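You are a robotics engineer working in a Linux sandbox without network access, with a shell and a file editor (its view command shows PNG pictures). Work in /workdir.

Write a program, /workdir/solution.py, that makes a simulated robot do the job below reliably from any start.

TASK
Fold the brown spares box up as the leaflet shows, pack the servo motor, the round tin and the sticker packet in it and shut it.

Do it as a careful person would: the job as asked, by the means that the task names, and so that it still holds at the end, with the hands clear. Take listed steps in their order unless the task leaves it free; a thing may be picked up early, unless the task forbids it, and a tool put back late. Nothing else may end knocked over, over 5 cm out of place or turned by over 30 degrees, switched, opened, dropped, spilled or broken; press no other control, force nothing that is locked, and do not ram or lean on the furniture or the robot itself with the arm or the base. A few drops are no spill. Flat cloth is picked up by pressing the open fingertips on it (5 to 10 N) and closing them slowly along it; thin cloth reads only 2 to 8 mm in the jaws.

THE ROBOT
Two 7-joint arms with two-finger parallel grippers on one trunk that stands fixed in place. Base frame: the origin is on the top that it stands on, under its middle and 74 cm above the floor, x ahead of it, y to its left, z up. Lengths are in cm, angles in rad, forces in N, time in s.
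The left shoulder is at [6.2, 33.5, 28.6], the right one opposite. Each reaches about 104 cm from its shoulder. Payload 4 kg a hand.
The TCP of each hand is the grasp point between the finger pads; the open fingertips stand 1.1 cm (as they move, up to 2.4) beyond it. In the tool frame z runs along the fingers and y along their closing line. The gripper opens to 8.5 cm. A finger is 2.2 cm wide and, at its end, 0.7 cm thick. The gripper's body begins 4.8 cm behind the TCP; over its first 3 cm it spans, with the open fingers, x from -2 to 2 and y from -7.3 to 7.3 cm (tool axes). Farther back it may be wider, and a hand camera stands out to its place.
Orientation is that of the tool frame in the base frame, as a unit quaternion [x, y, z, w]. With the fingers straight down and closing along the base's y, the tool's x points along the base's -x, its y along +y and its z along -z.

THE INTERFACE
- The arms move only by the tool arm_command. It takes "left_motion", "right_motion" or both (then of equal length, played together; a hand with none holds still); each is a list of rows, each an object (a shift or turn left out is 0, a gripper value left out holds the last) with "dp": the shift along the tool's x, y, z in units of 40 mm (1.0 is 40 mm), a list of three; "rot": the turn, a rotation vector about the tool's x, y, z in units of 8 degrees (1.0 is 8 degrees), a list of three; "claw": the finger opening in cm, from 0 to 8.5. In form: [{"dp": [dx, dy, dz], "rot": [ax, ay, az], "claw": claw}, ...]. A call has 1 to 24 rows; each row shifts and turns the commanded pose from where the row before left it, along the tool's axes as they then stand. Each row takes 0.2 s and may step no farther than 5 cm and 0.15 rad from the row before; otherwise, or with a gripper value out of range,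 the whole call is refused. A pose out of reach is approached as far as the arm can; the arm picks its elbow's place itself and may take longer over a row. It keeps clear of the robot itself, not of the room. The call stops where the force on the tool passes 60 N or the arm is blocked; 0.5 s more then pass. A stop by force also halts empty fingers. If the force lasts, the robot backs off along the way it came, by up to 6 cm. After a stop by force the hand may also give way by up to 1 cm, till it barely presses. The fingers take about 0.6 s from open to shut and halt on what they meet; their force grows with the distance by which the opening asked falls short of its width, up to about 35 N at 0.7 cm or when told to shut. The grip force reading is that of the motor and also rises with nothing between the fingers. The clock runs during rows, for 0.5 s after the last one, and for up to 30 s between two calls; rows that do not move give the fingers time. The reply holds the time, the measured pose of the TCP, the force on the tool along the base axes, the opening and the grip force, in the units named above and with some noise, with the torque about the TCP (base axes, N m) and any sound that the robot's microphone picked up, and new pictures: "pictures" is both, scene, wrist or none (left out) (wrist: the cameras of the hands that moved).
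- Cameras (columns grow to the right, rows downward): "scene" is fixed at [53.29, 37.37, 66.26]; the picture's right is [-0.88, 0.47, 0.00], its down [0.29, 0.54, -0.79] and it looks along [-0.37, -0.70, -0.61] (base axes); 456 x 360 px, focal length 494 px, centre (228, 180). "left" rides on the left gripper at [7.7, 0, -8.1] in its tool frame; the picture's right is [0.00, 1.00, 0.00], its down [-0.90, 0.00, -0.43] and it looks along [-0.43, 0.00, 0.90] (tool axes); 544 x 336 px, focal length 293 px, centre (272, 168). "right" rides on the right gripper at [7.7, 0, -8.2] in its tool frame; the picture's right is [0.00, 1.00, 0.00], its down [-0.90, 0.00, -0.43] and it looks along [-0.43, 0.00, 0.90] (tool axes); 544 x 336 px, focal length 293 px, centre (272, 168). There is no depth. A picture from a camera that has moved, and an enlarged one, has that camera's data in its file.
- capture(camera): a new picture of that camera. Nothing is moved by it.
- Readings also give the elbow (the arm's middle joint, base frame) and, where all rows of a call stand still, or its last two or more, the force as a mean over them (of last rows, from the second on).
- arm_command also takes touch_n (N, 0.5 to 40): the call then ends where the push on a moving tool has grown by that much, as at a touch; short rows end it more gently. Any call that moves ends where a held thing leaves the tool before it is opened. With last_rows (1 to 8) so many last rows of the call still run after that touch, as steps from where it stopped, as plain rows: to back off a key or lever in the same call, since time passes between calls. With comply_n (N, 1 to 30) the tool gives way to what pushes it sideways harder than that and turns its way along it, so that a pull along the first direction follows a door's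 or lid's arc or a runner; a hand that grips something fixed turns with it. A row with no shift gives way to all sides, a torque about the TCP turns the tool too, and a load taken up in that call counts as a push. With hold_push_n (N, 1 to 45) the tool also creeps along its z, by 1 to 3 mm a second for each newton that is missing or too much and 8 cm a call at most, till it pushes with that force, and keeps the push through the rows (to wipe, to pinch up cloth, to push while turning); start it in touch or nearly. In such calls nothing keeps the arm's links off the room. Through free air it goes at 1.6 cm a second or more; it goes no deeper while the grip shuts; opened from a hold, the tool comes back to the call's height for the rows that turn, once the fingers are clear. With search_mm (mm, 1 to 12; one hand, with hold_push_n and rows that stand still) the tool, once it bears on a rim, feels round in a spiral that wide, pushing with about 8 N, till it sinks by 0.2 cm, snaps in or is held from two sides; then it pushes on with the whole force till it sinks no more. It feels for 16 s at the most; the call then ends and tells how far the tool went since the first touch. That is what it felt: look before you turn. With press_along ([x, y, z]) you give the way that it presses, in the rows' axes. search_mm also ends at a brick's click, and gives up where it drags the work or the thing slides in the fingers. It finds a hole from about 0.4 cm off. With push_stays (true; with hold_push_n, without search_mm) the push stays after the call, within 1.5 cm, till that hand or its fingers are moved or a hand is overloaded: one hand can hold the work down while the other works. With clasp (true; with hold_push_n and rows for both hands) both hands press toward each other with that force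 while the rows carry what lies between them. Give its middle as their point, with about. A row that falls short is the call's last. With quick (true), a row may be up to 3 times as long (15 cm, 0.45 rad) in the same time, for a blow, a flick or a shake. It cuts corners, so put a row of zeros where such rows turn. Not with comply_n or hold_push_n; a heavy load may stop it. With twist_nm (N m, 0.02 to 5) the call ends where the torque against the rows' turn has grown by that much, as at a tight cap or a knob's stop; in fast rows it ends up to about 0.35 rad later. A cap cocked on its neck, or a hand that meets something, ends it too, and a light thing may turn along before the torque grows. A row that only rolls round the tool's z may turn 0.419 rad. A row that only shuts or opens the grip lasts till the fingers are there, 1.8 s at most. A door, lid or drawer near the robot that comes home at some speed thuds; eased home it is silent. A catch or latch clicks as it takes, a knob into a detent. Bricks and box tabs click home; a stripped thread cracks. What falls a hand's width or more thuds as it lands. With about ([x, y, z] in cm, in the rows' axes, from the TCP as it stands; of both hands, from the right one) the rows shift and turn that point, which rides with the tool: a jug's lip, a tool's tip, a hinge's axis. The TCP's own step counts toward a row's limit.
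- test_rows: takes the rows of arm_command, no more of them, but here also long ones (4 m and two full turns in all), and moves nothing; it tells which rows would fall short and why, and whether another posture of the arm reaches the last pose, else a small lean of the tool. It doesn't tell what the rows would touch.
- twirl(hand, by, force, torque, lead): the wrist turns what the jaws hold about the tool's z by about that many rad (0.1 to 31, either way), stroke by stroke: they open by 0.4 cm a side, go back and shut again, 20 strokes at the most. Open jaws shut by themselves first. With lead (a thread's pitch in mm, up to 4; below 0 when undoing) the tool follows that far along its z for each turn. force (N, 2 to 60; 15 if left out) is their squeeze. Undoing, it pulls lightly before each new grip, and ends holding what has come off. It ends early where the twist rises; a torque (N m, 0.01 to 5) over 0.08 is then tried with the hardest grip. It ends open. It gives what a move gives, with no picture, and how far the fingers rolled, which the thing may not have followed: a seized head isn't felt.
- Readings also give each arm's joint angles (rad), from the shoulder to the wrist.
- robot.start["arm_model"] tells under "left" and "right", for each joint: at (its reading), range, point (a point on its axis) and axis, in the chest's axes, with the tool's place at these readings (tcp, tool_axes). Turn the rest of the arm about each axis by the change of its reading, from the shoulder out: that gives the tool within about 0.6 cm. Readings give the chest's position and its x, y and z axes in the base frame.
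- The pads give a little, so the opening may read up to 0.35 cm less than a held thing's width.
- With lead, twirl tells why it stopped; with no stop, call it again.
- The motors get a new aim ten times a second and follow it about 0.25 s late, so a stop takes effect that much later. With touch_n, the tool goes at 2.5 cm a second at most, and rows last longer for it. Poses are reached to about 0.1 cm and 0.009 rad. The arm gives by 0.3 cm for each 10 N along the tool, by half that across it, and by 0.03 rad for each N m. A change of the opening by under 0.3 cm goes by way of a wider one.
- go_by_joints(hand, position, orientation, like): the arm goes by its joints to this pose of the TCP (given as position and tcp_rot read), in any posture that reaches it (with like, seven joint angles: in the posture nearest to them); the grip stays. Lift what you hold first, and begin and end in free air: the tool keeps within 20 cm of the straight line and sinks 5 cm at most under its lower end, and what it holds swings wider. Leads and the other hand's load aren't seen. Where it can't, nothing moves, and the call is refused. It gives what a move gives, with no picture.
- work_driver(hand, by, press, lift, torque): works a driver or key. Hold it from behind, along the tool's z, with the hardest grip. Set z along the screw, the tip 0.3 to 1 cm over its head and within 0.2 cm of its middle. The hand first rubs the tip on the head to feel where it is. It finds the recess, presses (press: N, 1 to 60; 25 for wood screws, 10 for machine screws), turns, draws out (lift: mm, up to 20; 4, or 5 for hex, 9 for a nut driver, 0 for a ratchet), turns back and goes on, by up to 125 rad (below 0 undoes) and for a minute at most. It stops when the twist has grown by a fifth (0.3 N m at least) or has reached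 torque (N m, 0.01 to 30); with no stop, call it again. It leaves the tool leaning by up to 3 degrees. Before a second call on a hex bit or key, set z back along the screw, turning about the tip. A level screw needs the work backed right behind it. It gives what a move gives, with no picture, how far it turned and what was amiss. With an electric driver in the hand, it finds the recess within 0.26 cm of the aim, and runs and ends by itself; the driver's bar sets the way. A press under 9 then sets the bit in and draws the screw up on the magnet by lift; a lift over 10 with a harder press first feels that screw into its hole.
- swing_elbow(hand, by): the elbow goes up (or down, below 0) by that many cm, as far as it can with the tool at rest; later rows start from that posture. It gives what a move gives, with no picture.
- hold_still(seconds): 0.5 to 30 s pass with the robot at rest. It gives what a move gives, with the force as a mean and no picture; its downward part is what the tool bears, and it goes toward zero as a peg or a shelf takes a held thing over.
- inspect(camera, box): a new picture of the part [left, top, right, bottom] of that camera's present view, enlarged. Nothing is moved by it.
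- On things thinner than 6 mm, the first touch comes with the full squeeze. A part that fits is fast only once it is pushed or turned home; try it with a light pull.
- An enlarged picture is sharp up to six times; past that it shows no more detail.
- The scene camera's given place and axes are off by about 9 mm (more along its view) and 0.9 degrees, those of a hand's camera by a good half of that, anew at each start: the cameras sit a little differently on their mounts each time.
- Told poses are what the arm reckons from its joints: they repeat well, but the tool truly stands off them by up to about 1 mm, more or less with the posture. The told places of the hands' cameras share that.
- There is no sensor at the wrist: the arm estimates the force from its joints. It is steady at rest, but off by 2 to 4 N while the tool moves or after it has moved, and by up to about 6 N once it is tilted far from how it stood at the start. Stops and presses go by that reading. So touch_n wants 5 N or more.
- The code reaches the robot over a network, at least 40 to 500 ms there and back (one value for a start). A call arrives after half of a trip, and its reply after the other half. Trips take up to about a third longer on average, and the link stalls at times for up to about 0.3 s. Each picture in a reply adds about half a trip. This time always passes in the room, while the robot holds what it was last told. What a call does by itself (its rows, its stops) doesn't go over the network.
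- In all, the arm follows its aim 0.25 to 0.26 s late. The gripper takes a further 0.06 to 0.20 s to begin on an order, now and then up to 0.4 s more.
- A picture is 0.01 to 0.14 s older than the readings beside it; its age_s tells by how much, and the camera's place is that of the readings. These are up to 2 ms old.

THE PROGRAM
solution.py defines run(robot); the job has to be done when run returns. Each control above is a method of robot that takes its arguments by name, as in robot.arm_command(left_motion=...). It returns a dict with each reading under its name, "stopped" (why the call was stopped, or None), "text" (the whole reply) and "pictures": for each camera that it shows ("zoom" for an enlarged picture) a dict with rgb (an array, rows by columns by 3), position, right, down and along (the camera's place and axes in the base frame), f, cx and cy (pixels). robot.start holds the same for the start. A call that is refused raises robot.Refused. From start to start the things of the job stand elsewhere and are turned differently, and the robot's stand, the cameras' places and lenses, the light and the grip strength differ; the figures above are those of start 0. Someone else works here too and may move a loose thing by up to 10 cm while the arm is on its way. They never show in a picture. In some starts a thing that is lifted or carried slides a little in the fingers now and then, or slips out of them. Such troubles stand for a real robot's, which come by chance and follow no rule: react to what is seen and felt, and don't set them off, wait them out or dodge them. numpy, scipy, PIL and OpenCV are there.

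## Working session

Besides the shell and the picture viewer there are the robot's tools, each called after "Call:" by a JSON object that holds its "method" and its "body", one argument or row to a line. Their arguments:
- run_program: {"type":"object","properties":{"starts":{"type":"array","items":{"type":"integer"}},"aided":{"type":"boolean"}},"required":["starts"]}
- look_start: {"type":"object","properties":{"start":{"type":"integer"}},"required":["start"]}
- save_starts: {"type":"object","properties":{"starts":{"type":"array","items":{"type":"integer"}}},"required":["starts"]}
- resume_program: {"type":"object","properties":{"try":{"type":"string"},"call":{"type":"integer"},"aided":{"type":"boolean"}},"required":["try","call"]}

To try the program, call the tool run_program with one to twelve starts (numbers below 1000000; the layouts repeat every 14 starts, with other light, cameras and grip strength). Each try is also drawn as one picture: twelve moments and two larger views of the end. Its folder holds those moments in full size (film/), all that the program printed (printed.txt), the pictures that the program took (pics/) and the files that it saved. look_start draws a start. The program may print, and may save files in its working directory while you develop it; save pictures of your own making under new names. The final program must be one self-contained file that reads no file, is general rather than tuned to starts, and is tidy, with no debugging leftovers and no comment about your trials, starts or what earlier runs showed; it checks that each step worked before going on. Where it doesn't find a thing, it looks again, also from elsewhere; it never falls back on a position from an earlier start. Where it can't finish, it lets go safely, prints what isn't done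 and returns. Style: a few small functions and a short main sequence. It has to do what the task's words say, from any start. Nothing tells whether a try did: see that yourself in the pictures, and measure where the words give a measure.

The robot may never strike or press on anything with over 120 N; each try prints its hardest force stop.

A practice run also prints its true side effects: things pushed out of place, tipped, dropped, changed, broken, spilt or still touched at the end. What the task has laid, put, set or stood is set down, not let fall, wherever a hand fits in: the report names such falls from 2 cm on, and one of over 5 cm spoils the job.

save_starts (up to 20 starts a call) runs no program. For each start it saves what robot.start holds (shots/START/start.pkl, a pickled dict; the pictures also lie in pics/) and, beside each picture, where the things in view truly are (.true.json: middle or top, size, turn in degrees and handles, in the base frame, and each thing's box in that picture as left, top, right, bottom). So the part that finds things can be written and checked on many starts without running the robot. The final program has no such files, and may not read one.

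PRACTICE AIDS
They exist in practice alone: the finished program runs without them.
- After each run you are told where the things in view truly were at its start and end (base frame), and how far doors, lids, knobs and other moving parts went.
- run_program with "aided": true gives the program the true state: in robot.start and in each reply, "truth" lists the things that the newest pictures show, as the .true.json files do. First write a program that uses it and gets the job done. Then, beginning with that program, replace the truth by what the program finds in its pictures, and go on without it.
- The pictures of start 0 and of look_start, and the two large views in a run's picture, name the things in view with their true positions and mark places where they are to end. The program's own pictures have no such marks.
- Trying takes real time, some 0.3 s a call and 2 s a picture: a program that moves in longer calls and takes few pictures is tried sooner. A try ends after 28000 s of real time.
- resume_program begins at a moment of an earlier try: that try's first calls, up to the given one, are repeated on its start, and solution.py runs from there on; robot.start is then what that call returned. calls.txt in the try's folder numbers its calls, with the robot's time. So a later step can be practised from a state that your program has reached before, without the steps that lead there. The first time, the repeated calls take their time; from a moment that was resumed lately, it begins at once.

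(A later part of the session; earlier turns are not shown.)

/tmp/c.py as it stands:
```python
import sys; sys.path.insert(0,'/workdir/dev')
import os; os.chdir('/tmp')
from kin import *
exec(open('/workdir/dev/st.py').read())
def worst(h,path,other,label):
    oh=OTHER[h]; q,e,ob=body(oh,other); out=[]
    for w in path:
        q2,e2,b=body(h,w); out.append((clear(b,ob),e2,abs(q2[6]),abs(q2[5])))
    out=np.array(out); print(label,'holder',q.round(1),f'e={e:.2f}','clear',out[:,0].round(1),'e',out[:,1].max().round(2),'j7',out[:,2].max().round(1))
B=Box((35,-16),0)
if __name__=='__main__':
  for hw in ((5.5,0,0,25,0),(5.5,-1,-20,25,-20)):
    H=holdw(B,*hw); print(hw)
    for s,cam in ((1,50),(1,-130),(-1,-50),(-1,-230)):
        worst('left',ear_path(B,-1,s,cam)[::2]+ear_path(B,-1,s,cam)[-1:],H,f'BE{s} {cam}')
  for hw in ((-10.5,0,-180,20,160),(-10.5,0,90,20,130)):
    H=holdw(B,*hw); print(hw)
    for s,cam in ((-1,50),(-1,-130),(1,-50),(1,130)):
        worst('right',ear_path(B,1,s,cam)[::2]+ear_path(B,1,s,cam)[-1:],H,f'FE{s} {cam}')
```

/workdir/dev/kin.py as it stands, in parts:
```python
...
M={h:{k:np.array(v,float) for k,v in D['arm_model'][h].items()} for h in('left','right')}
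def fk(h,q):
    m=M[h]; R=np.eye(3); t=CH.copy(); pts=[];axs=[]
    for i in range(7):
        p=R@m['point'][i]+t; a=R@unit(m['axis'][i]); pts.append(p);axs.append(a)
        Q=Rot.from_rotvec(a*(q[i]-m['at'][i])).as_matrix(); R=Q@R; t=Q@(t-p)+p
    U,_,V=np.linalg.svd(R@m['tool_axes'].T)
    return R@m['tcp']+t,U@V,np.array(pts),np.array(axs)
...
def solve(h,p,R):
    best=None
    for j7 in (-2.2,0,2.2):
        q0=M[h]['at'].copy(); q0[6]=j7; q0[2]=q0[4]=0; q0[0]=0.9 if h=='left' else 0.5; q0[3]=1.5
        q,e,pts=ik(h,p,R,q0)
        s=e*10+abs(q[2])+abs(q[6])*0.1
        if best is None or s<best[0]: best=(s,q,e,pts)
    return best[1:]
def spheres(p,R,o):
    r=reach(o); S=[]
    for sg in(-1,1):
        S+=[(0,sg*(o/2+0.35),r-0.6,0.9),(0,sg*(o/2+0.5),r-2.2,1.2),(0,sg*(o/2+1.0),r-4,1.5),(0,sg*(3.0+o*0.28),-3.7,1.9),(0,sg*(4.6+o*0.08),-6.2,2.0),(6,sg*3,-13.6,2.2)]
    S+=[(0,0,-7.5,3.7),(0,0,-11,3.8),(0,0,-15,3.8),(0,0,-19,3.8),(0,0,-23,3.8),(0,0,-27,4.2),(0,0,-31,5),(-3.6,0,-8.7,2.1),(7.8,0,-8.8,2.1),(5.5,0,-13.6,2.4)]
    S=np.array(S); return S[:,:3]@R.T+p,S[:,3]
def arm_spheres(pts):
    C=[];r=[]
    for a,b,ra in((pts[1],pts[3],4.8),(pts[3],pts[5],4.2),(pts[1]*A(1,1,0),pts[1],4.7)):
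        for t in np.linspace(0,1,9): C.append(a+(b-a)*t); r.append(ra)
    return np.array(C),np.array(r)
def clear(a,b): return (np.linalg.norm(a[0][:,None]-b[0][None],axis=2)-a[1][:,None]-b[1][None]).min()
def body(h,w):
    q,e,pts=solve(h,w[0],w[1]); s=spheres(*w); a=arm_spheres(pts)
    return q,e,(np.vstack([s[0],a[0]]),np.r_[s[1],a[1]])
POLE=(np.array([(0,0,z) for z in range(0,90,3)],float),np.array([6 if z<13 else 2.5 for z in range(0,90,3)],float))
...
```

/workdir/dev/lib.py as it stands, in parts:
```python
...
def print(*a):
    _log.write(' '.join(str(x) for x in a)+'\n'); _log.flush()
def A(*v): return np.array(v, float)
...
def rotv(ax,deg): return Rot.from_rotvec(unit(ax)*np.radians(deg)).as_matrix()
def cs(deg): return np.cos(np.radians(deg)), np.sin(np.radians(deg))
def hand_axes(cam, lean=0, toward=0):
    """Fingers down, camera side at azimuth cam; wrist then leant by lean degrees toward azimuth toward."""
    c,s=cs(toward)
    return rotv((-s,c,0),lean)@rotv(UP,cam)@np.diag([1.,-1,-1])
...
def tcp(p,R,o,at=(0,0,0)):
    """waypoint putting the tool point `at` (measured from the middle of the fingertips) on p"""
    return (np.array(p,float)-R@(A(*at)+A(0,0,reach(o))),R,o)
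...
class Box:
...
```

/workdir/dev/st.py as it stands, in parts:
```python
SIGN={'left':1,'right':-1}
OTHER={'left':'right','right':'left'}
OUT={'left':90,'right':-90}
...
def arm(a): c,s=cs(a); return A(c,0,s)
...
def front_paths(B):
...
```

```bash
cd /workdir; cat >> dev/kin.py <<'E'
def track(h,q,path,pull=0.0):
    q=np.array(q,float); out=[]; lim=M[h]['range']
    for w in path:
        p0,R0,_,_=fk(h,q); rv=Rot.from_matrix(w[1]@R0.T).as_rotvec(); n=int(max(np.linalg.norm(w[0]-p0)/2,np.linalg.norm(rv)/0.08))+1
        for i in range(n):
            p=p0+(w[0]-p0)*(i+1)/n; R=Rot.from_rotvec(rv*(i+1)/n).as_matrix()@R0
            for k in range(3):
                x,Q,pts,axs=fk(h,q)
                e=np.r_[(p-x)/30,Rot.from_matrix(R@Q.T).as_rotvec()]
                J=np.vstack([np.cross(axs,x-pts).T/30,axs.T]); Ji=J.T@np.linalg.inv(J@J.T+1e-4*np.eye(6))
                g=np.zeros(7); g[2]=-q[2]*pull
                q=np.clip(q+Ji@e+(np.eye(7)-Ji@J)@g*(k==0),lim[:,0],lim[:,1])
        x,Q,pts,axs=fk(h,q); out.append((q.copy(),np.linalg.norm(x-w[0])+10*Rot.from_matrix(w[1]@Q.T).magnitude(),pts))
    return out
def show(h,q,path,other=None,label='',every=1):
    ob=None
    if other is not None:
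        oh='left' if h=='right' else 'right'; qo,e,ob=body(oh,other); print(label,'holder',qo.round(1),f'e={e:.1f}')
    o=track(h,q,path)
    for i,(w,(q,e,pts)) in enumerate(zip(path,o)):
        if i%every and i<len(path)-1: continue
        s=spheres(*w); a=arm_spheres(pts); b=(np.vstack([s[0],a[0]]),np.r_[s[1],a[1]])
        print(label,h[0],w[0].round(0),q.round(1),f'e={e:.1f}',f'other {clear(b,ob):.1f}' if ob else '',f'pole {clear(b,POLE):.0f} elbow {pts[3].round(0)}')
    return o[-1][0]
E
cat >> dev/st.py <<'E'
def tip_paths(B):
    def at(a,back=0,o=0):
        T=rotv((0,-1,0),a); R=hand_axes(180,52,0); H=A(-7.46,0,0)
        p=A(-1.5,8.1,4.3)-R[:,2]*back
        return B.w((H+A(a/90*5,0,0)+T@(p-H),T@R,o))
    return [at(0,10,3.5),at(0,0,3.5)],[at(a) for a in (0,15,30,45,60,75,88)]
def lid_point(wall,lid,r,v,off=0):
    b=lambda a: arm(180-a)
    return A(-7.46,v,0.1)+5.33*b(wall)+r*b(wall+lid)+off*b(wall+lid+90)
def lid_pinch(B,h,up=0,o=0):
    s=SIGN[h]; R=hand_axes(OUT[h],27,OUT[h])
    p,R,o=tcp((-7.46,s*3,18.1),R,0)[:2]+(o,)
    return B.w((p-R[:,2]*up,R,o))
def catch_path(B):
    path=[]
    for a,lean,o,dz in ((44,0,8.5,8),(44,0,8.5,0),(52,0,8.5,-2.5),(62,0,8.5,-2.5),(72,8,7,-2.5),(81,18,5,-2.5),(88,27,3,-2.5)):
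        e=lid_point(a,0,18.86,-3.5)
        path.append(B.w(tcp(e+A(o/2,0,dz),hand_axes(-90,lean,-90),o)))
    return path+[lid_pinch(B,'right',0,2.5)]
def wing_path(B,h,end=156):
    s=SIGN[h]; R=hand_axes(0,50,OUT[h]); path=[]
    for a,r in ((-35,4.2),(0,3.7),(25,3.7),(50,3.7),(75,3.8),(90,3.9),(105,2.8),(120,3.6),(138,3.7),(end,3.7)):
        c,sn=cs(a); u=r*sn-0.1*c+(-1.1 if a<=90 else 1.1); v=r*c+0.1*sn+0.45
        path.append(B.w(tcp((-7.46+u,s*(7.72+v),14),R,0)))
    return path
def flap_path(B,h):
    s=SIGN[h]; path=[]; V=A(0,s,0)
    for wall,flap in ((90,0),(80,15),(70,32),(62,50),(55,68),(50,85),(48,100)):
        d=arm(180-wall-flap); c,sn=cs(np.interp(flap,[0,60],[27,35])); z=-(d*c+V*sn); x=V*c-d*sn
        path.append(B.w(tcp(lid_point(wall,0,14.21,s*3)+d*1.9,np.column_stack([x,np.cross(z,x),z]),0.5)))
    return path
E
cat > /tmp/c3.py <<'E'
exec(open('/tmp/c.py').read().split("if __name__")[0])
B=Box((35.5,-16.4),0)
print(M['left']['range'].T)
curl,up,off,over,tuck,free=front_paths(B)
show('right',[-0.3,1.1,0.0,1.5,-0.9,1.3,-2.1],curl+up,every=4,label='calib')
a,t=tip_paths(B); q=solve('left',*a[0][:2])[0]; show('left',q,a+t,every=2,label='tip')
c=catch_path(B); q=solve('right',*c[0][:2])[0]; show('right',q,c,t[0],'catch',2)
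for h in('left','right'):
    w=wing_path(B,h); q=solve(h,*w[0][:2])[0]; show(h,q,w,lid_pinch(B,OTHER[h]),'wing',3)
w=lid_pinch(B,'left'); q=solve('left',*w[:2])[0]; show('left',q,[w],lid_pinch(B,'right'),'swap')
show('left',q,flap_path(B,'left'),B.w(tcp((7.2,-3,2.1),hand_axes(-90,35,-90),0)),'flap',2)
E
python3 /tmp/c3.py
```

```text
[[-3.05 -2.2  -3.05  0.03 -3.05 -2.04 -3.05]
 [ 3.05  2.2   3.05  2.53  3.05  2.04  3.05]]
calib r [ 53. -27.   3.] [-0.3  1.1  0.   1.5 -0.9  1.3 -2.1] e=0.0  pole 23 elbow [ 41. -46.  49.]
calib r [ 50. -24.   7.] [-0.4  1.1 -0.1  1.5 -0.7  1.3 -1.5] e=0.0  pole 23 elbow [ 40. -48.  49.]
calib r [ 47. -24.   6.] [-0.8  0.9 -0.6  2.1 -0.9  0.4 -0.2] e=0.0  pole 23 elbow [ 29. -57.  54.]
calib r [ 42. -24.   9.] [-1.2  1.1 -1.1  2.4 -1.2  0.   0.4] e=0.0  pole 23 elbow [ 20. -68.  47.]
tip l [42. -8. 10.] [ 0.6  1.5 -0.1  0.1 -0.5  2.   2.3] e=7.7  pole 23 elbow [41. 10. 32.]
tip l [34. -8.  4.] [ 0.6  1.3 -0.1  0.9 -0.4  1.7  2.5] e=0.0  pole 23 elbow [39. 10. 40.]
tip l [33. -8.  7.] [ 0.8  0.9 -0.   1.4 -0.3  1.2  2.5] e=0.0  pole 20 elbow [29. 10. 56.]
tip l [31. -8.  7.] [ 1.3  0.7  0.2  1.8 -0.   0.6  2.1] e=0.0  pole 9 elbow [14.  8. 62.]
tip l [29. -8.  6.] [2.  0.9 0.8 2.  0.2 0.4 1.5] e=0.0  pole -5 elbow [-6.  3. 56.]
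catch holder [ 0.7  1.3 -0.   0.9 -0.5  1.8  2.6] e=0.0
catch r [ 15. -20.  26.] [ 1.  -0.3 -0.   2.3 -0.   1.2 -2.5] e=0.0 other 19.5 pole 17 elbow [ -1. -44.  68.]
catch r [ 17. -20.  18.] [ 0.9 -0.1  0.1  2.5  0.   0.8 -2.4] e=0.0 other 14.6 pole 17 elbow [  3. -38.  70.]
catch r [ 24. -20.  22.] [ 0.8 -0.2  0.3  2.3 -0.1  0.9 -2. ] e=0.0 other 12.2 pole 23 elbow [  2. -38.  70.]
catch r [ 29. -21.  24.] [ 0.8 -0.1  0.8  2.3 -0.5  1.  -1.3] e=0.0 other 11.5 pole 23 elbow [  4. -36.  70.]
catch r [ 28. -20.  20.] [ 0.8 -0.   0.8  2.4 -0.6  0.9 -1.1] e=0.0 other 10.4 pole 23 elbow [  6. -34.  71.]
wing holder [-0.1  0.  -0.   2.4 -0.6  0.9 -1.1] e=0.0
wing l [24. -3. 16.] [ 0.5  0.4 -0.1  2.5  1.1 -0.8 -1.7] e=2.1 other 14.1 pole 15 elbow [22. 24. 67.]
wing l [30. -4. 16.] [ 0.5  0.5 -0.1  2.4  1.3 -0.7 -1.9] e=0.0 other 12.9 pole 20 elbow [24. 25. 66.]
wing l [32. -7. 16.] [ 0.5  0.5 -0.1  2.3  1.3 -0.7 -2. ] e=0.0 other 10.4 pole 22 elbow [25. 24. 65.]
wing l [ 31. -10.  16.] [ 0.6  0.5 -0.1  2.3  1.2 -0.7 -2. ] e=0.0 other 7.7 pole 21 elbow [24. 22. 65.]
wing holder [ 1.   0.3 -0.   1.9 -0.5  0.5 -2.1] e=0.0
wing r [ 24. -30.  16.] [-0.9  0.5 -0.   2.4 -0.6  1.1  1.4] e=0.0 other 14.1 pole 23 elbow [ 19. -48.  66.]
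wing r [ 30. -29.  16.] [-0.7  0.5 -0.1  2.3 -0.7  1.1  1.3] e=0.0 other 12.9 pole 23 elbow [ 21. -47.  65.]
wing r [ 32. -26.  16.] [-0.7  0.5 -0.1  2.3 -0.8  1.   1.2] e=0.0 other 10.4 pole 23 elbow [ 22. -46.  65.]
wing r [ 31. -23.  16.] [-0.6  0.5 -0.2  2.4 -0.9  1.   1.2] e=0.0 other 7.7 pole 23 elbow [ 22. -45.  66.]
swap holder [-0.1  0.  -0.   2.4 -0.6  0.9 -1.1] e=0.0
swap l [ 28. -12.  20.] [ 1.   0.3 -0.   1.9 -0.5  0.5 -2.1] e=0.0 other 4.7 pole 18 elbow [15. 22. 68.]
flap holder [-0.2  0.7  0.   2.1 -1.1  0.7 -0.4] e=0.0
flap l [ 28. -12.  24.] [ 1.   0.3  0.   1.9 -0.5  0.6 -2.2] e=0.0 other 16.2 pole 17 elbow [13. 23. 69.]
flap l [ 22. -12.  22.] [ 0.9  0.3 -0.1  2.  -0.8  0.7 -2. ] e=0.0 other 19.6 pole 16 elbow [15. 24. 69.]
flap l [ 19. -12.  19.] [ 0.7  0.5 -0.2  2.  -1.1  0.8 -1.7] e=0.0 other 18.0 pole 14 elbow [22. 21. 66.]
flap l [ 18. -12.  17.] [ 0.5  0.8 -0.2  1.9 -1.1  1.1 -1.8] e=0.0 other 17.5 pole 13 elbow [32. 18. 58.]
```

```bash
cd /workdir; ls; ls dev runs; cat dev/lib.py; cat dev/mk.sh dev/last.sh
```

```text
__pycache__
dev
pics
runs
shots
solution.py
start0
dev:
e1.py
e2.py
e3.py
e4.py
e5.py
e6.py
e7.py
e8.py
e9.py
kin.py
last.sh
lib.py
lib0.py
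mk.sh
mont.py
ortho.py
st.py

runs:
002_start9
003_start9
004_start3
005_start3
006_start1
007_start1
008_start1
009_start1
010_start1
011_start1
012_start1
013_start1
014_start1
015_start1
016_start1
017_start1
018_start1
019_start1
import numpy as np, cv2, pickle, json, time
from scipy.spatial.transform import Rotation as Rot
np.set_printoptions(precision=2, suppress=True, linewidth=160)
_log=open('log.txt','w')
def print(*a):
    _log.write(' '.join(str(x) for x in a)+'\n'); _log.flush()
def A(*v): return np.array(v, float)
UP=A(0,0,1)
def unit(v): v=np.array(v,float); return v/np.linalg.norm(v)
def rotv(ax,deg): return Rot.from_rotvec(unit(ax)*np.radians(deg)).as_matrix()
def cs(deg): return np.cos(np.radians(deg)), np.sin(np.radians(deg))
def hand_axes(cam, lean=0, toward=0):
    """Fingers down, camera side at azimuth cam; wrist then leant by lean degrees toward azimuth toward."""
    c,s=cs(toward)
    return rotv((-s,c,0),lean)@rotv(UP,cam)@np.diag([1.,-1,-1])
def reach(o):
    s=-0.11+o/11.4
    return 2.36+5.7*(np.sqrt(1-s*s)-np.sqrt(1-0.11**2))
def tcp(p,R,o,at=(0,0,0)):
    """waypoint putting the tool point `at` (measured from the middle of the fingertips) on p"""
    return (np.array(p,float)-R@(A(*at)+A(0,0,reach(o))),R,o)
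class Short(Exception): pass
class Rig:
    def __init__(s, robot):
        s.robot=robot; s.last=dict(robot.start); s.n=0; s.cmd={}; s.verbose=True
        if 'left_position' not in s.last: s.call('hold_still',seconds=0.5)
        s.sync('left'); s.sync('right')
    def call(s, name, **kw):
        r=getattr(s.robot,name)(**kw); s.last.update(r); s.n+=1; return r
    def pose(s,h):
        return np.array(s.last[h+'_position'],float), Rot.from_quat(s.last[h+'_tcp_rot']).as_matrix()
    def sync(s,h): s.cmd[h]=s.pose(h)
    def force(s,h): return np.array(s.last[h+'_ft_force'])
    def rows(s,h,path,step,turn):
        p,R=s.cmd[h]; rows=[]; poses=[]
        for w in path:
            q,Q=np.array(w[0],float),w[1]
            rv=Rot.from_matrix(R.T@Q).as_rotvec()
            n=max(1,int(np.ceil(max(np.linalg.norm(q-p)/step,np.linalg.norm(rv)/turn))))
            d=(q-p)/n
            for i in range(n):
                row={'dp':(R.T@d/4).tolist(),'rot':(np.degrees(rv/n)/8).tolist()}
                if len(w)>2 and w[2] is not None: row['claw']=float(w[2])
                rows.append(row); R=R@Rot.from_rotvec(rv/n).as_matrix(); p=p+d; poses.append((p,R))
            p,R=q,Q
        return rows,poses
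    def go(s,h,path,step=3.5,turn=0.14,free=False,**kw):
        rows,poses=s.rows(h,path,step,turn)
        for i in range(0,len(rows),24):
            p0=s.cmd[h][0]
            r=s.call('arm_command',**{h+'_motion':rows[i:i+24]},**kw)
            s.cmd[h]=poses[min(i+24,len(rows))-1]
            if 'out of reach' in r['text']:
                print('   SHORT',[l for l in r['text'].split('\n') if 'out of reach' in l]); s.sync(h); s.verbose=2; s.report(h,path[-1]); raise Short()
            if r['stopped']:
                if 'as much as was asked' not in r['stopped']: print('   stopped:',r['stopped'])
                m=s.pose(h)[0]
                if 'held thing left' in r['stopped']:
                    s.sync(h); k=int(r['stopped'].split('row ')[1].split()[0])
                    rest=[(p,R,row.get('claw')) for (p,R),row in zip(poses,rows)][i+k-1:]
                    return s.go(h,rest,step*1.2,min(turn*1.05,0.149),free,**kw)
                if 'touch_n' in kw:
                    d=unit(s.cmd[h][0]-p0); s.cmd[h]=(p0+d*((m-p0)@d),s.cmd[h][1])
                else: s.sync(h)
                break
        s.report(h,path[-1])
        if free: s.sync(h)
        return r
    def report(s,h,w):
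        p,R=s.pose(h)
        e=p-np.array(w[0]); f=lambda v,n=1:','.join(f'{x:.{n}f}' for x in v)
        if s.verbose: print(f"[{s.n}] {h[0].upper()} {f(p)}"+(f" e {f(e)}" if np.linalg.norm(e)>0.3 else '')+(f" F {f(s.force(h),0)}" if np.linalg.norm(s.force(h))>3 else '')+f" o {s.last[h+'_opening']:.1f}"+(f" q {f(s.last[h+'_joint angles'])}" if s.verbose>1 else ''))
        extra=[l for l in s.last['text'].split('\n') if not l.startswith(('time_s','left_','right_','chest','left joints','right joints','stopped in row','stops so far','hardest press')) and 'out of reach' not in l]
        if extra: print('   TEXT',extra)
    def snap(s,cam,name=None,box=None):
        r=s.call('capture',camera=cam) if box is None else s.call('inspect',camera=cam,box=[int(b) for b in box])
        pic=r['pictures'][cam if box is None else 'zoom']
        if name:
            cv2.imwrite(name+'.png',pic['rgb'][:,:,::-1])
            pickle.dump((pic,r.get('truth')),open(name+'.pkl','wb'))
        return pic
def truth(r):
    return {x['name'].replace('brown spares box ',''):x for x in (r.get('truth') or [])}
class Box:
    def __init__(s,c,az):
        s.c=A(c[0],c[1],0); s.R=rotv(UP,az); s.az=az
    def p(s,*v): return s.c+s.R@np.array(v,float).ravel()
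    def d(s,*v): return s.R@np.array(v,float).ravel()
    def w(s,way): return (s.p(way[0]),s.R@way[1])+tuple(way[2:])
    def ws(s,ways): return [s.w(x) for x in ways]
    def local(s,p): return s.R.T@(np.array(p)-s.c)
SHORT={'right side':'S+','left side':'S-','right front ear':'FE+','left front ear':'FE-','right back ear':'BE+','left back ear':'BE-','front wall':'FW','wall top':'WT','inner wall':'IW','back wall':'BW','lid':'LID','right lid wing':'W+','left lid wing':'W-','lid flap':'FLAP'}
def state(g,label='',cams=('scene',),name=None):
    T={}
    for c in cams:
        g.snap(c,(name+'_'+c) if name else None); T.update(truth(g.last))
    b=T.get('brown spares box')
    now={SHORT[k]:T[k]['now'] for k in SHORT if k in T}
    if b: now.update(x=b['centre'][0]*5,y=b['centre'][1]*5,z=b['centre'][2]*10,yaw=b['yaw'],tilt=b['tilt'])
    old=g.__dict__.setdefault('seen',{}); out=[]
        if abs(v-old.get(k,0))>0.9 or (label and abs(v)>0.9):
            old[k]=v; out.append(f"{k}={v/5:.1f}" if k in 'xy' else f"z={v/10:.1f}" if k=='z' else f"{k}={v:.0f}")
    print('    ',label,*out)
    return T
def true_box(T):
    """pose from all flat pivots, for better than the rounded yaw"""
    loc={'right side':(0,8.09),'left side':(0,-8.09),'front wall':(7.46,0),'back wall':(-7.46,0)}
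    b=T['brown spares box']; c=np.array(b['centre'][:2]); az=b['yaw']-90
    ns=[k for k in loc if k in T]
    if len(ns)>=3:
        P=np.array([T[k]['pivot'][:2] for k in ns]+[c]); Q=np.array([loc[k] for k in ns]+[(0,0)])
        a,q=P-P.mean(0),Q-Q.mean(0)
        az2=np.degrees(np.arctan2((q[:,0]*a[:,1]-q[:,1]*a[:,0]).sum(),(q*a).sum()))
        az=(az+az+((az2-az+180)%360-180))/2
        c=P.mean(0)-rotv(UP,az)[:2,:2]@Q.mean(0)
    return Box(c,az)

def run(robot):
    try: main(robot)
    except Short: print('ABORT')
#!/bin/bash
cd /workdir; cat "$@" > solution.py; python3 -m py_compile solution.py
#!/bin/bash
cd /workdir/runs; d=$(ls -d [0-9]* | tail -1); echo $d; cut -c1-${1:-200} $d/log.txt | awk '/^     /{sub(/^ +/," | "); printf "%s",$0; next}{printf "\n%s",$0}END{print ""}'
```

```bash
cd /workdir; cat dev/st.py; cat dev/e9.py; cat dev/kin.py
```

```text
SIGN={'left':1,'right':-1}
OTHER={'left':'right','right':'left'}
OUT={'left':90,'right':-90}
def cam_az(g,h):
    R=g.cmd[h][1]; z=R[:,2]
    x=Rot.align_vectors([[0,0,-1]],[z])[0].apply(R[:,0])
    a=np.degrees(np.arctan2(x[1],x[0])); d=g.cmd[h][0]-A(6,33*SIGN[h],0)
    mid=np.degrees(np.arctan2(d[1],d[0])-SIGN[h]*g.last[h+'_joint angles'][6])
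    return (a-mid+180)%360-180+mid
def roll_to(g,h,cam):
    a=cam_az(g,h); p,R=g.cmd[h]
    n=int(np.ceil(abs(cam-a)/22))
    if n>1:
        g.go(h,[(p,R@rotv(UP,-(cam-a)*(i+1)/n)) for i in range(n)],turn=0.41,free=True)
def travel(g,h,w,z=16):
    p,R=g.cmd[h]
    g.go(h,[(A(p[0],p[1],max(p[2],z)),R),(A(w[0][0],w[0][1],max(z,w[0][2])),w[1],w[2]),w])
def touch(g,h,depth=2.0,n=6,d=-UP):
    p,R=g.cmd[h]
    r=g.go(h,[(p+d*depth,R)],step=0.25,touch_n=n)
    return bool(r['stopped'])
def press(g,h,n,stay=True,rows=5):
    p,R=g.cmd[h]
    g.go(h,[(p,R)]*rows,hold_push_n=n,push_stays=stay,press_along=(R.T@-UP).tolist())
    g.sync(h)
def rise(g,h,z=16,o=None):
    p,R=g.cmd[h]; g.go(h,[(A(p[0],p[1],z),R,o)],free=True)
def hold(g,h,B,u,v,cam=None,lean=20,toward=None,o=0,n=16):
    cam=OUT[h] if cam is None else cam; toward=cam if toward is None else toward
    R=hand_axes(cam,lean,toward); side=np.sign(-R[2,0])*1.1
    travel(g,h,B.w(tcp((u,v,1.3),R,o,(side,0,0))))
    touch(g,h); press(g,h,n)
def drag(g,h,B,G,at=(-10,8.2)):
    R=hand_axes(0)
    travel(g,h,B.w(tcp((*at,1.0),R,7.5)),z=5)
    touch(g,h); press(g,h,9,False,3)
    p,R=g.cmd[h]
    d=G.p(*at,0)-B.p(*at,0)
    g.go(h,[(p+1.12*d,rotv(UP,1.05*(G.az-B.az))@R)],step=1.5,turn=0.05,hold_push_n=9); g.sync(h)
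    rise(g,h,5)
def peel(g,h,B,hinge,out,length,cam,top=62):
    """hinge: (u,v) point on the crease; out: azimuth from the crease to the free edge"""
    o=A(*cs(out),0); H=A(*hinge,0.1); R=hand_axes(cam)
    E=R.T@-o*A(1.1,0.7,0)
    travel(g,h,B.w(tcp(H+o*(length+0.9)+UP*0.9,R,0,E)))
    t=touch(g,h,2.0,5)
    p=g.pose(h)[0]; z0=p[2]-2.36 if t else 0
    g.cmd[h][0][2]=p[2]
    touch(g,h,2.0,6,B.d(-o))
    p,R=g.pose(h)
    L=(B.local(p+R@E)-H)@o
    print('table',z0,'length',L)
    path=[]
    for a in np.linspace(0,top,9):
        c,sn=cs(a); pre=np.interp(a,[0,60],[0.55,0.3])
        path.append((p+B.d(o*((length-pre)*c-length)+UP*(length-pre*0.5)*sn),R,0))
    g.go(h,path,step=0.8)
    return z0,L
def fold_side(g,h,B,wait=20):
    s=SIGN[h]; cam=OUT[h]; E=(-1.1,0,0)
    z0,L=peel(g,h,B,(0,s*8.09),s*90,5.3,cam)
    state(g,'peeled',(h,))
    hv=8.09+L-5.3
    def at(v,z,lean): return B.w(tcp((0,s*(hv+v),z0+z),hand_axes(cam,lean,cam),0,E))
    g.go(h,[at(5.8,4.7,10),at(5.8,1.7,32)],step=1.5)
    state(g,'free',(h,))
    path=[at(3.0,1.9,32),at(1.5,2.9,25),at(0.1,3.8,15)]+[at(4.3*c+0.1*sn,0.1+4.3*sn-0.1*c,8) for c,sn in map(cs,(105,120,130,138))]
    g.go(h,path,step=0.8)
    g.call('hold_still',seconds=wait)
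    state(g,'held',(h,))
    g.go(h,[path[4],path[2],at(3.0,4.5,10),at(3,8,0)],step=1.5)
    state(g,'free',(h,))
def park(g,h,z=22):
    rise(g,h,12); travel(g,h,(A(37,-16+SIGN[h]*22,z),hand_axes(OUT[h]),0),12); g.sync(h)
LIKE={'left':[0.9,0.6,0,1.4,0,1.1,-1.0],'right':[0.3,0.4,0,1.8,0,0.9,-0.5]}
def jump(g,h,p,R,like):
    g.call('go_by_joints',hand=h,position=[float(x) for x in p],orientation=Rot.from_matrix(R).as_quat().tolist(),like=like)
    g.sync(h); g.report(h,(p,R))

def ear_path(B,e,s,cam,end=160):
    m=A(-0.766,-0.643); t=A(0.643,-0.766); R=hand_axes(cam); path=[]
    for a,r,o in ((-19,5.3,8.5),(0,5.3,7),(16,5.3,5.5),(33,5.3,4),(50,5.3,4),(70,3.9,4),(90,4.4,4),(108,4.6,4),(125,4.6,4),(140,4.6,4),(150,4.6,4),(end,4.6,4)):
        c,sn=cs(a); corner=A(0,8.2)+r*A(c,-sn)+0.1*A(sn,c)
        p=corner+(-1.1*t if a<=50 else 1.1*t)+m*(o/2+(0.7 if a>140 else 0))
        path.append(B.w(tcp((e*(7.21+p[0]),s*p[1],0.7),R,o)))
    return path
def fold_ear(g,h,B,e,s,cam,wait=6,dbg=False):
    path=ear_path(B,e,s,cam)
    travel(g,h,path[0],z=10)
    if dbg:
        for w in path[1:]:
            g.go(h,[w],step=1.0); state(g,'',(h,))
    else: g.go(h,path[1:],step=1.2)
    g.call('hold_still',seconds=wait)
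    state(g,'held',(h,))
    g.go(h,path[-2:4:-1],step=2); rise(g,h,10)
    state(g,'free',(h,))
def holdw(B,u,v,cam,lean,toward):
    R=hand_axes(cam,lean,toward)
    return B.w(tcp((u,v,0.2),R,0,(np.sign(-R[2,0].round(2))*1.1,np.sign(-R[2,1].round(2))*0.7,0)))
def hold(g,h,B,u,v,cam,lean,toward,n=16):
    p,R,o=holdw(B,u,v,cam,lean,toward)
    travel(g,h,(p+UP*1.1,R,o)); touch(g,h); press(g,h,n)
def steps(g,h,path,dbg,cams=None,**kw):
    if not dbg: return g.go(h,path,**kw)
    for w in path:
        g.go(h,[w],**kw); state(g,'',cams or (h,))


def arm(a): c,s=cs(a); return A(c,0,s)
def inner_point(wall,curl,r,v):
    return A(7.46,v,0.1)+5.3*arm(wall)+0.49*arm(wall+curl/2)+r*arm(wall+curl)
def front_paths(B):
    V=A(0,1,0)
    def fork(wall,curl,side,tilt,o,depth=2.3,gap=0.1):
        d=arm(wall+curl); c,s=cs(side); z=V*s-d*c; x=-d*s-V*c
        R=rotv(d,-tilt)@np.column_stack([x,np.cross(z,x),z])
        low=-np.sign(R[:,1]@arm(wall+curl+90))
        return B.w(tcp(inner_point(wall,curl,3.4 if side>65 else 4,-7.7),R,o,(0,low*(o/2-gap),-depth)))
    curl=[fork(0,0,85,36,4.5,-2,1.5),fork(0,0,85,36,4.5,2.3,1),fork(10,4,85,30,3.5),fork(22,8,72,26,3),fork(32,12,60,15,2),fork(32,25,48,0,0.7,2.6,0.35)]
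    curl+=[fork(w,c,45,0,0.6,2.6,0.3) for w,c in((28,45),(26,65),(25,82),(25,100))]
    up=[fork(w,c,45,0,0.6,2.6,0.3) for w,c in((40,75),(60,55),(78,42))]
    off=[fork(60,45,45,0,2.5,2.6,1.2),fork(45,45,45,0,3.5,2.6,1.7),fork(45,45,45,0,3.5,-4,1.7)]
    def jaw(u,z,o): return B.w(tcp((u+o/2,-2,z),hand_axes(-90,25,-90),o))
    over=[jaw(u,z,6.5) for u,z in ((15,7.6),(12.5,8),(10,8.7),(8.4,8.7),(7,8.4),(5.6,7.9),(4.6,7.2),(3.9,6.5),(3.6,5.6),(3.5,4.6),(3.8,3.5))]
    tuck=[jaw(*p) for p in ((3.9,3.4,5),(4,3.3,3.6),(4.6,2.6,3),(5.6,2.1,2),(6.3,2.1,1.3),(7.2,2.1,0))]
    return curl,up,off,over,tuck,jaw(5.2,2.1,4)
def front_wall(g,h,B,dbg=False):
    curl,up,off,over,tuck,free=front_paths(B)
    jump(g,h,curl[0][0]+A(0,0,14),curl[0][1],[-0.4,0.8,0,1.6,-0.9,1.3,-2.1]); g.go(h,curl[:1])
    steps(g,h,curl[1:],dbg,step=1.0,turn=0.1)
    g.call('hold_still',seconds=3)
    steps(g,h,up+off,dbg,step=1.0,turn=0.1)
    rise(g,h,18); jump(g,h,over[0][0]+A(0,0,9),over[0][1],[0,0.5,0,1.8,-0.6,0.8,-1.1]); g.go(h,over[:1])
    steps(g,h,over[1:]+tuck,dbg,step=0.7)
    g.call('hold_still',seconds=2); g.report(h,g.cmd[h]); state(g,'held',(h,))
    g.go(h,[free]*4); state(g,'open',(h,))
    rise(g,h,20)
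def tip_paths(B):
    def at(a,back=0,o=0):
        T=rotv((0,-1,0),a); R=hand_axes(180,52,0); H=A(-7.46,0,0)
        p=A(-1.5,8.1,4.3)-R[:,2]*back
        return B.w((H+A(a/90*5,0,0)+T@(p-H),T@R,o))
    return [at(0,10,3.5),at(0,0,3.5)],[at(a) for a in (0,15,30,45,60,75,88)]
def lid_point(wall,lid,r,v,off=0):
    b=lambda a: arm(180-a)
    return A(-7.46,v,0.1)+5.33*b(wall)+r*b(wall+lid)+off*b(wall+lid+90)
def lid_pinch(B,h,up=0,o=0):
    s=SIGN[h]; R=hand_axes(OUT[h],27,OUT[h])
    p,R,o=tcp((-7.46,s*3,18.1),R,0)[:2]+(o,)
    return B.w((p-R[:,2]*up,R,o))
def catch_path(B):
    path=[]
    for a,lean,o,dz in ((44,0,8.5,8),(44,0,8.5,0),(52,0,8.5,-2.5),(62,0,8.5,-2.5),(72,8,7,-2.5),(81,18,5,-2.5),(88,27,3,-2.5)):
        e=lid_point(a,0,18.86,-3.5)
        path.append(B.w(tcp(e+A(o/2,0,dz),hand_axes(-90,lean,-90),o)))
    return path+[lid_pinch(B,'right',0,2.5)]
def wing_path(B,h,end=156):
    s=SIGN[h]; R=hand_axes(0,50,OUT[h]); path=[]
    for a,r in ((-35,4.2),(0,3.7),(25,3.7),(50,3.7),(75,3.8),(90,3.9),(105,2.8),(120,3.6),(138,3.7),(end,3.7)):
        c,sn=cs(a); u=r*sn-0.1*c+(-1.1 if a<=90 else 1.1); v=r*c+0.1*sn+0.45
        path.append(B.w(tcp((-7.46+u,s*(7.72+v),14),R,0)))
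    return path
def flap_path(B,h):
    s=SIGN[h]; path=[]; V=A(0,s,0)
    for wall,flap in ((90,0),(80,15),(70,32),(62,50),(55,68),(50,85),(48,100)):
        d=arm(180-wall-flap); c,sn=cs(np.interp(flap,[0,60],[27,35])); z=-(d*c+V*sn); x=V*c-d*sn
        path.append(B.w(tcp(lid_point(wall,0,14.21,s*3)+d*1.9,np.column_stack([x,np.cross(z,x),z]),0.5)))
    return path
def main(robot):
    g=Rig(robot); B=Box((35.35,-16.3),0.7); g.verbose=0
    state(g,'go',('right',))
    h='left'
    rise(g,h,16); travel(g,h,(B.p(2,8,16),hand_axes(-180),0)); roll_to(g,h,90)
    travel(g,h,B.w(tcp((7.15,4.5,7.2),hand_axes(90,22,90),0,(1.1,0,0))),12)
    g.verbose=1
    touch(g,h,3,5); state(g,'',('right',))
    for n in (15,25,35):
        press(g,h,n,n==35,8); state(g,'',('right',))
    for o in (0.9,0.6,1.5,0):
        g.go('right',[(*g.cmd['right'],o)]*4); state(g,'',('right',))
    g.go('right',[(*g.cmd['right'],4)]*4); state(g,'open',('right',))
    rise(g,h,14); state(g,'up',('right',))
    rise(g,'right',14)
    state(g,'end',('scene','right'),'b')
import sys; sys.path.insert(0,'/workdir/dev')
from lib import *
from builtins import print
D=pickle.load(open('/workdir/shots/0/start.pkl','rb')); CH=A(0,0,28.58)
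M={h:{k:np.array(v,float) for k,v in D['arm_model'][h].items()} for h in('left','right')}
def fk(h,q):
    m=M[h]; R=np.eye(3); t=CH.copy(); pts=[];axs=[]
    for i in range(7):
        p=R@m['point'][i]+t; a=R@unit(m['axis'][i]); pts.append(p);axs.append(a)
        Q=Rot.from_rotvec(a*(q[i]-m['at'][i])).as_matrix(); R=Q@R; t=Q@(t-p)+p
    U,_,V=np.linalg.svd(R@m['tool_axes'].T)
    return R@m['tcp']+t,U@V,np.array(pts),np.array(axs)
def ik(h,p,R,q0,it=60):
    q=np.array(q0,float); lim=M[h]['range']
    for k in range(it):
        x,Q,pts,axs=fk(h,q)
        e=np.r_[(p-x)/30,Rot.from_matrix(R@Q.T).as_rotvec()]
        J=np.vstack([np.cross(axs,x-pts).T/30,axs.T])
        Ji=J.T@np.linalg.inv(J@J.T+1e-4*np.eye(6))
        g=np.zeros(7); g[2]=-q[2]*0.3
        mid=lim.mean(1); half=(lim[:,1]-lim[:,0])/2; u=(q-mid)/half; g-=np.sign(u)*np.maximum(abs(u)-0.85,0)*3
        dq=Ji@e+(np.eye(7)-Ji@J)@g*(k<it-10)
        q=np.clip(q+dq/max(1,np.abs(dq).max()/0.3),lim[:,0],lim[:,1])
    x,Q,pts,axs=fk(h,q)
    return q,np.linalg.norm(p-x)+10*Rot.from_matrix(R@Q.T).magnitude(),pts
def solve(h,p,R):
    best=None
    for j7 in (-2.2,0,2.2):
        q0=M[h]['at'].copy(); q0[6]=j7; q0[2]=q0[4]=0; q0[0]=0.9 if h=='left' else 0.5; q0[3]=1.5
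        q,e,pts=ik(h,p,R,q0)
        s=e*10+abs(q[2])+abs(q[6])*0.1
        if best is None or s<best[0]: best=(s,q,e,pts)
    return best[1:]
def spheres(p,R,o):
    r=reach(o); S=[]
    for sg in(-1,1):
        S+=[(0,sg*(o/2+0.35),r-0.6,0.9),(0,sg*(o/2+0.5),r-2.2,1.2),(0,sg*(o/2+1.0),r-4,1.5),(0,sg*(3.0+o*0.28),-3.7,1.9),(0,sg*(4.6+o*0.08),-6.2,2.0),(6,sg*3,-13.6,2.2)]
    S+=[(0,0,-7.5,3.7),(0,0,-11,3.8),(0,0,-15,3.8),(0,0,-19,3.8),(0,0,-23,3.8),(0,0,-27,4.2),(0,0,-31,5),(-3.6,0,-8.7,2.1),(7.8,0,-8.8,2.1),(5.5,0,-13.6,2.4)]
    S=np.array(S); return S[:,:3]@R.T+p,S[:,3]
def arm_spheres(pts):
    C=[];r=[]
    for a,b,ra in((pts[1],pts[3],4.8),(pts[3],pts[5],4.2),(pts[1]*A(1,1,0),pts[1],4.7)):
        for t in np.linspace(0,1,9): C.append(a+(b-a)*t); r.append(ra)
    return np.array(C),np.array(r)
def clear(a,b): return (np.linalg.norm(a[0][:,None]-b[0][None],axis=2)-a[1][:,None]-b[1][None]).min()
def body(h,w):
    q,e,pts=solve(h,w[0],w[1]); s=spheres(*w); a=arm_spheres(pts)
    return q,e,(np.vstack([s[0],a[0]]),np.r_[s[1],a[1]])
POLE=(np.array([(0,0,z) for z in range(0,90,3)],float),np.array([6 if z<13 else 2.5 for z in range(0,90,3)],float))
def check(h,path,other=None,label=''):
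    ob=None
    if other is not None:
        oh='left' if h=='right' else 'right'; q,e,ob=body(oh,other); print(label,'holder',oh,q.round(1),f'e={e:.2f}')
    for w in path:
        q,e,b=body(h,w)
        print(label,'  ',h,w[0].round(1),q.round(1),f'e={e:.2f}',f'other {clear(b,ob):.1f}' if ob else '',f'pole {clear(b,POLE):.1f}')
if __name__=='__main__':
    print(fk('left',[1.265,0.845,0.143,1.553,-0.157,0.756,2.084])[:2])
    print(solve('left',A(25.9,-15.9,2.56),hand_axes(180))[:2])
    print(solve('right',A(33,-16,2.56),hand_axes(180))[:2])
    for h in('left','right'):
        for cam in (0,90,180,270): print(h,cam,solve(h,A(33,-16,2.56),hand_axes(cam))[:2])
def track(h,q,path,pull=0.0):
    q=np.array(q,float); out=[]; lim=M[h]['range']
    for w in path:
        p0,R0,_,_=fk(h,q); rv=Rot.from_matrix(w[1]@R0.T).as_rotvec(); n=int(max(np.linalg.norm(w[0]-p0)/2,np.linalg.norm(rv)/0.08))+1
        for i in range(n):
            p=p0+(w[0]-p0)*(i+1)/n; R=Rot.from_rotvec(rv*(i+1)/n).as_matrix()@R0
            for k in range(3):
                x,Q,pts,axs=fk(h,q)
                e=np.r_[(p-x)/30,Rot.from_matrix(R@Q.T).as_rotvec()]
                J=np.vstack([np.cross(axs,x-pts).T/30,axs.T]); Ji=J.T@np.linalg.inv(J@J.T+1e-4*np.eye(6))
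                g=np.zeros(7); g[2]=-q[2]*pull
                q=np.clip(q+Ji@e+(np.eye(7)-Ji@J)@g*(k==0),lim[:,0],lim[:,1])
        x,Q,pts,axs=fk(h,q); out.append((q.copy(),np.linalg.norm(x-w[0])+10*Rot.from_matrix(w[1]@Q.T).magnitude(),pts))
    return out
def show(h,q,path,other=None,label='',every=1):
    ob=None
    if other is not None:
        oh='left' if h=='right' else 'right'; qo,e,ob=body(oh,other); print(label,'holder',qo.round(1),f'e={e:.1f}')
    o=track(h,q,path)
    for i,(w,(q,e,pts)) in enumerate(zip(path,o)):
        if i%every and i<len(path)-1: continue
        s=spheres(*w); a=arm_spheres(pts); b=(np.vstack([s[0],a[0]]),np.r_[s[1],a[1]])
        print(label,h[0],w[0].round(0),q.round(1),f'e={e:.1f}',f'other {clear(b,ob):.1f}' if ob else '',f'pole {clear(b,POLE):.0f} elbow {pts[3].round(0)}')
    return o[-1][0]
```

```bash
cd /workdir; ls runs/019_start1 runs/019_start1/pics | head -50; tail -5 runs/019_start1/calls.txt | cut -c1-300; ls pics start0 start0/pics; cat dev/mont.py
```

```text
runs/019_start1:
b_right.pkl
b_right.png
b_scene.pkl
b_scene.png
calls.txt
film
film.png
log.txt
pics
printed.txt
solution.py

runs/019_start1/pics:
224_right.json
224_right.png
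230_right.json
230_right.png
232_right.json
232_right.png
235_right.json
235_right.png
237_right.json
237_right.png
239_right.json
239_right.png
241_right.json
241_right.png
243_right.json
243_right.png
245_right.json
245_right.png
247_right.json
247_right.png
249_right.json
249_right.png
251_scene.json
251_scene.png
252_right.json
252_right.png
212 360.2 s arm_command
213 360.4 s capture
214 361.7 s arm_command
215 361.8 s capture
216 362.2 s capture
pics:
all_scene.png
leaf.png
m.png

start0:
pics

start0/pics:
000_left.json
000_left.png
000_right.json
000_right.png
000_scene.json
000_scene.png
import sys,cv2,numpy as np
# usage: mont.py cols width files...
cols=int(sys.argv[1]); w=int(sys.argv[2]); fs=sys.argv[3:]
ims=[]
for f in fs:
    i=cv2.imread(f)
    if i is None: print('missing',f); continue
    i=cv2.resize(i,(w,int(i.shape[0]*w/i.shape[1])),interpolation=cv2.INTER_CUBIC if w>i.shape[1] else cv2.INTER_AREA)
    cv2.putText(i,f.split('/')[-1][:-4],(4,14),0,0.5,(0,255,255),1,cv2.LINE_AA); ims.append(i)
rows=[]
for r in range(0,len(ims),cols):
    row=ims[r:r+cols]; h=max(i.shape[0] for i in row)
    row=[np.pad(i,((0,h-i.shape[0]),(0,0),(0,0))) for i in row]+[np.zeros((h,w,3),np.uint8)]*(cols-len(row))
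    rows.append(np.hstack(row))
cv2.imwrite('/workdir/pics/m.png',np.vstack(rows))
```

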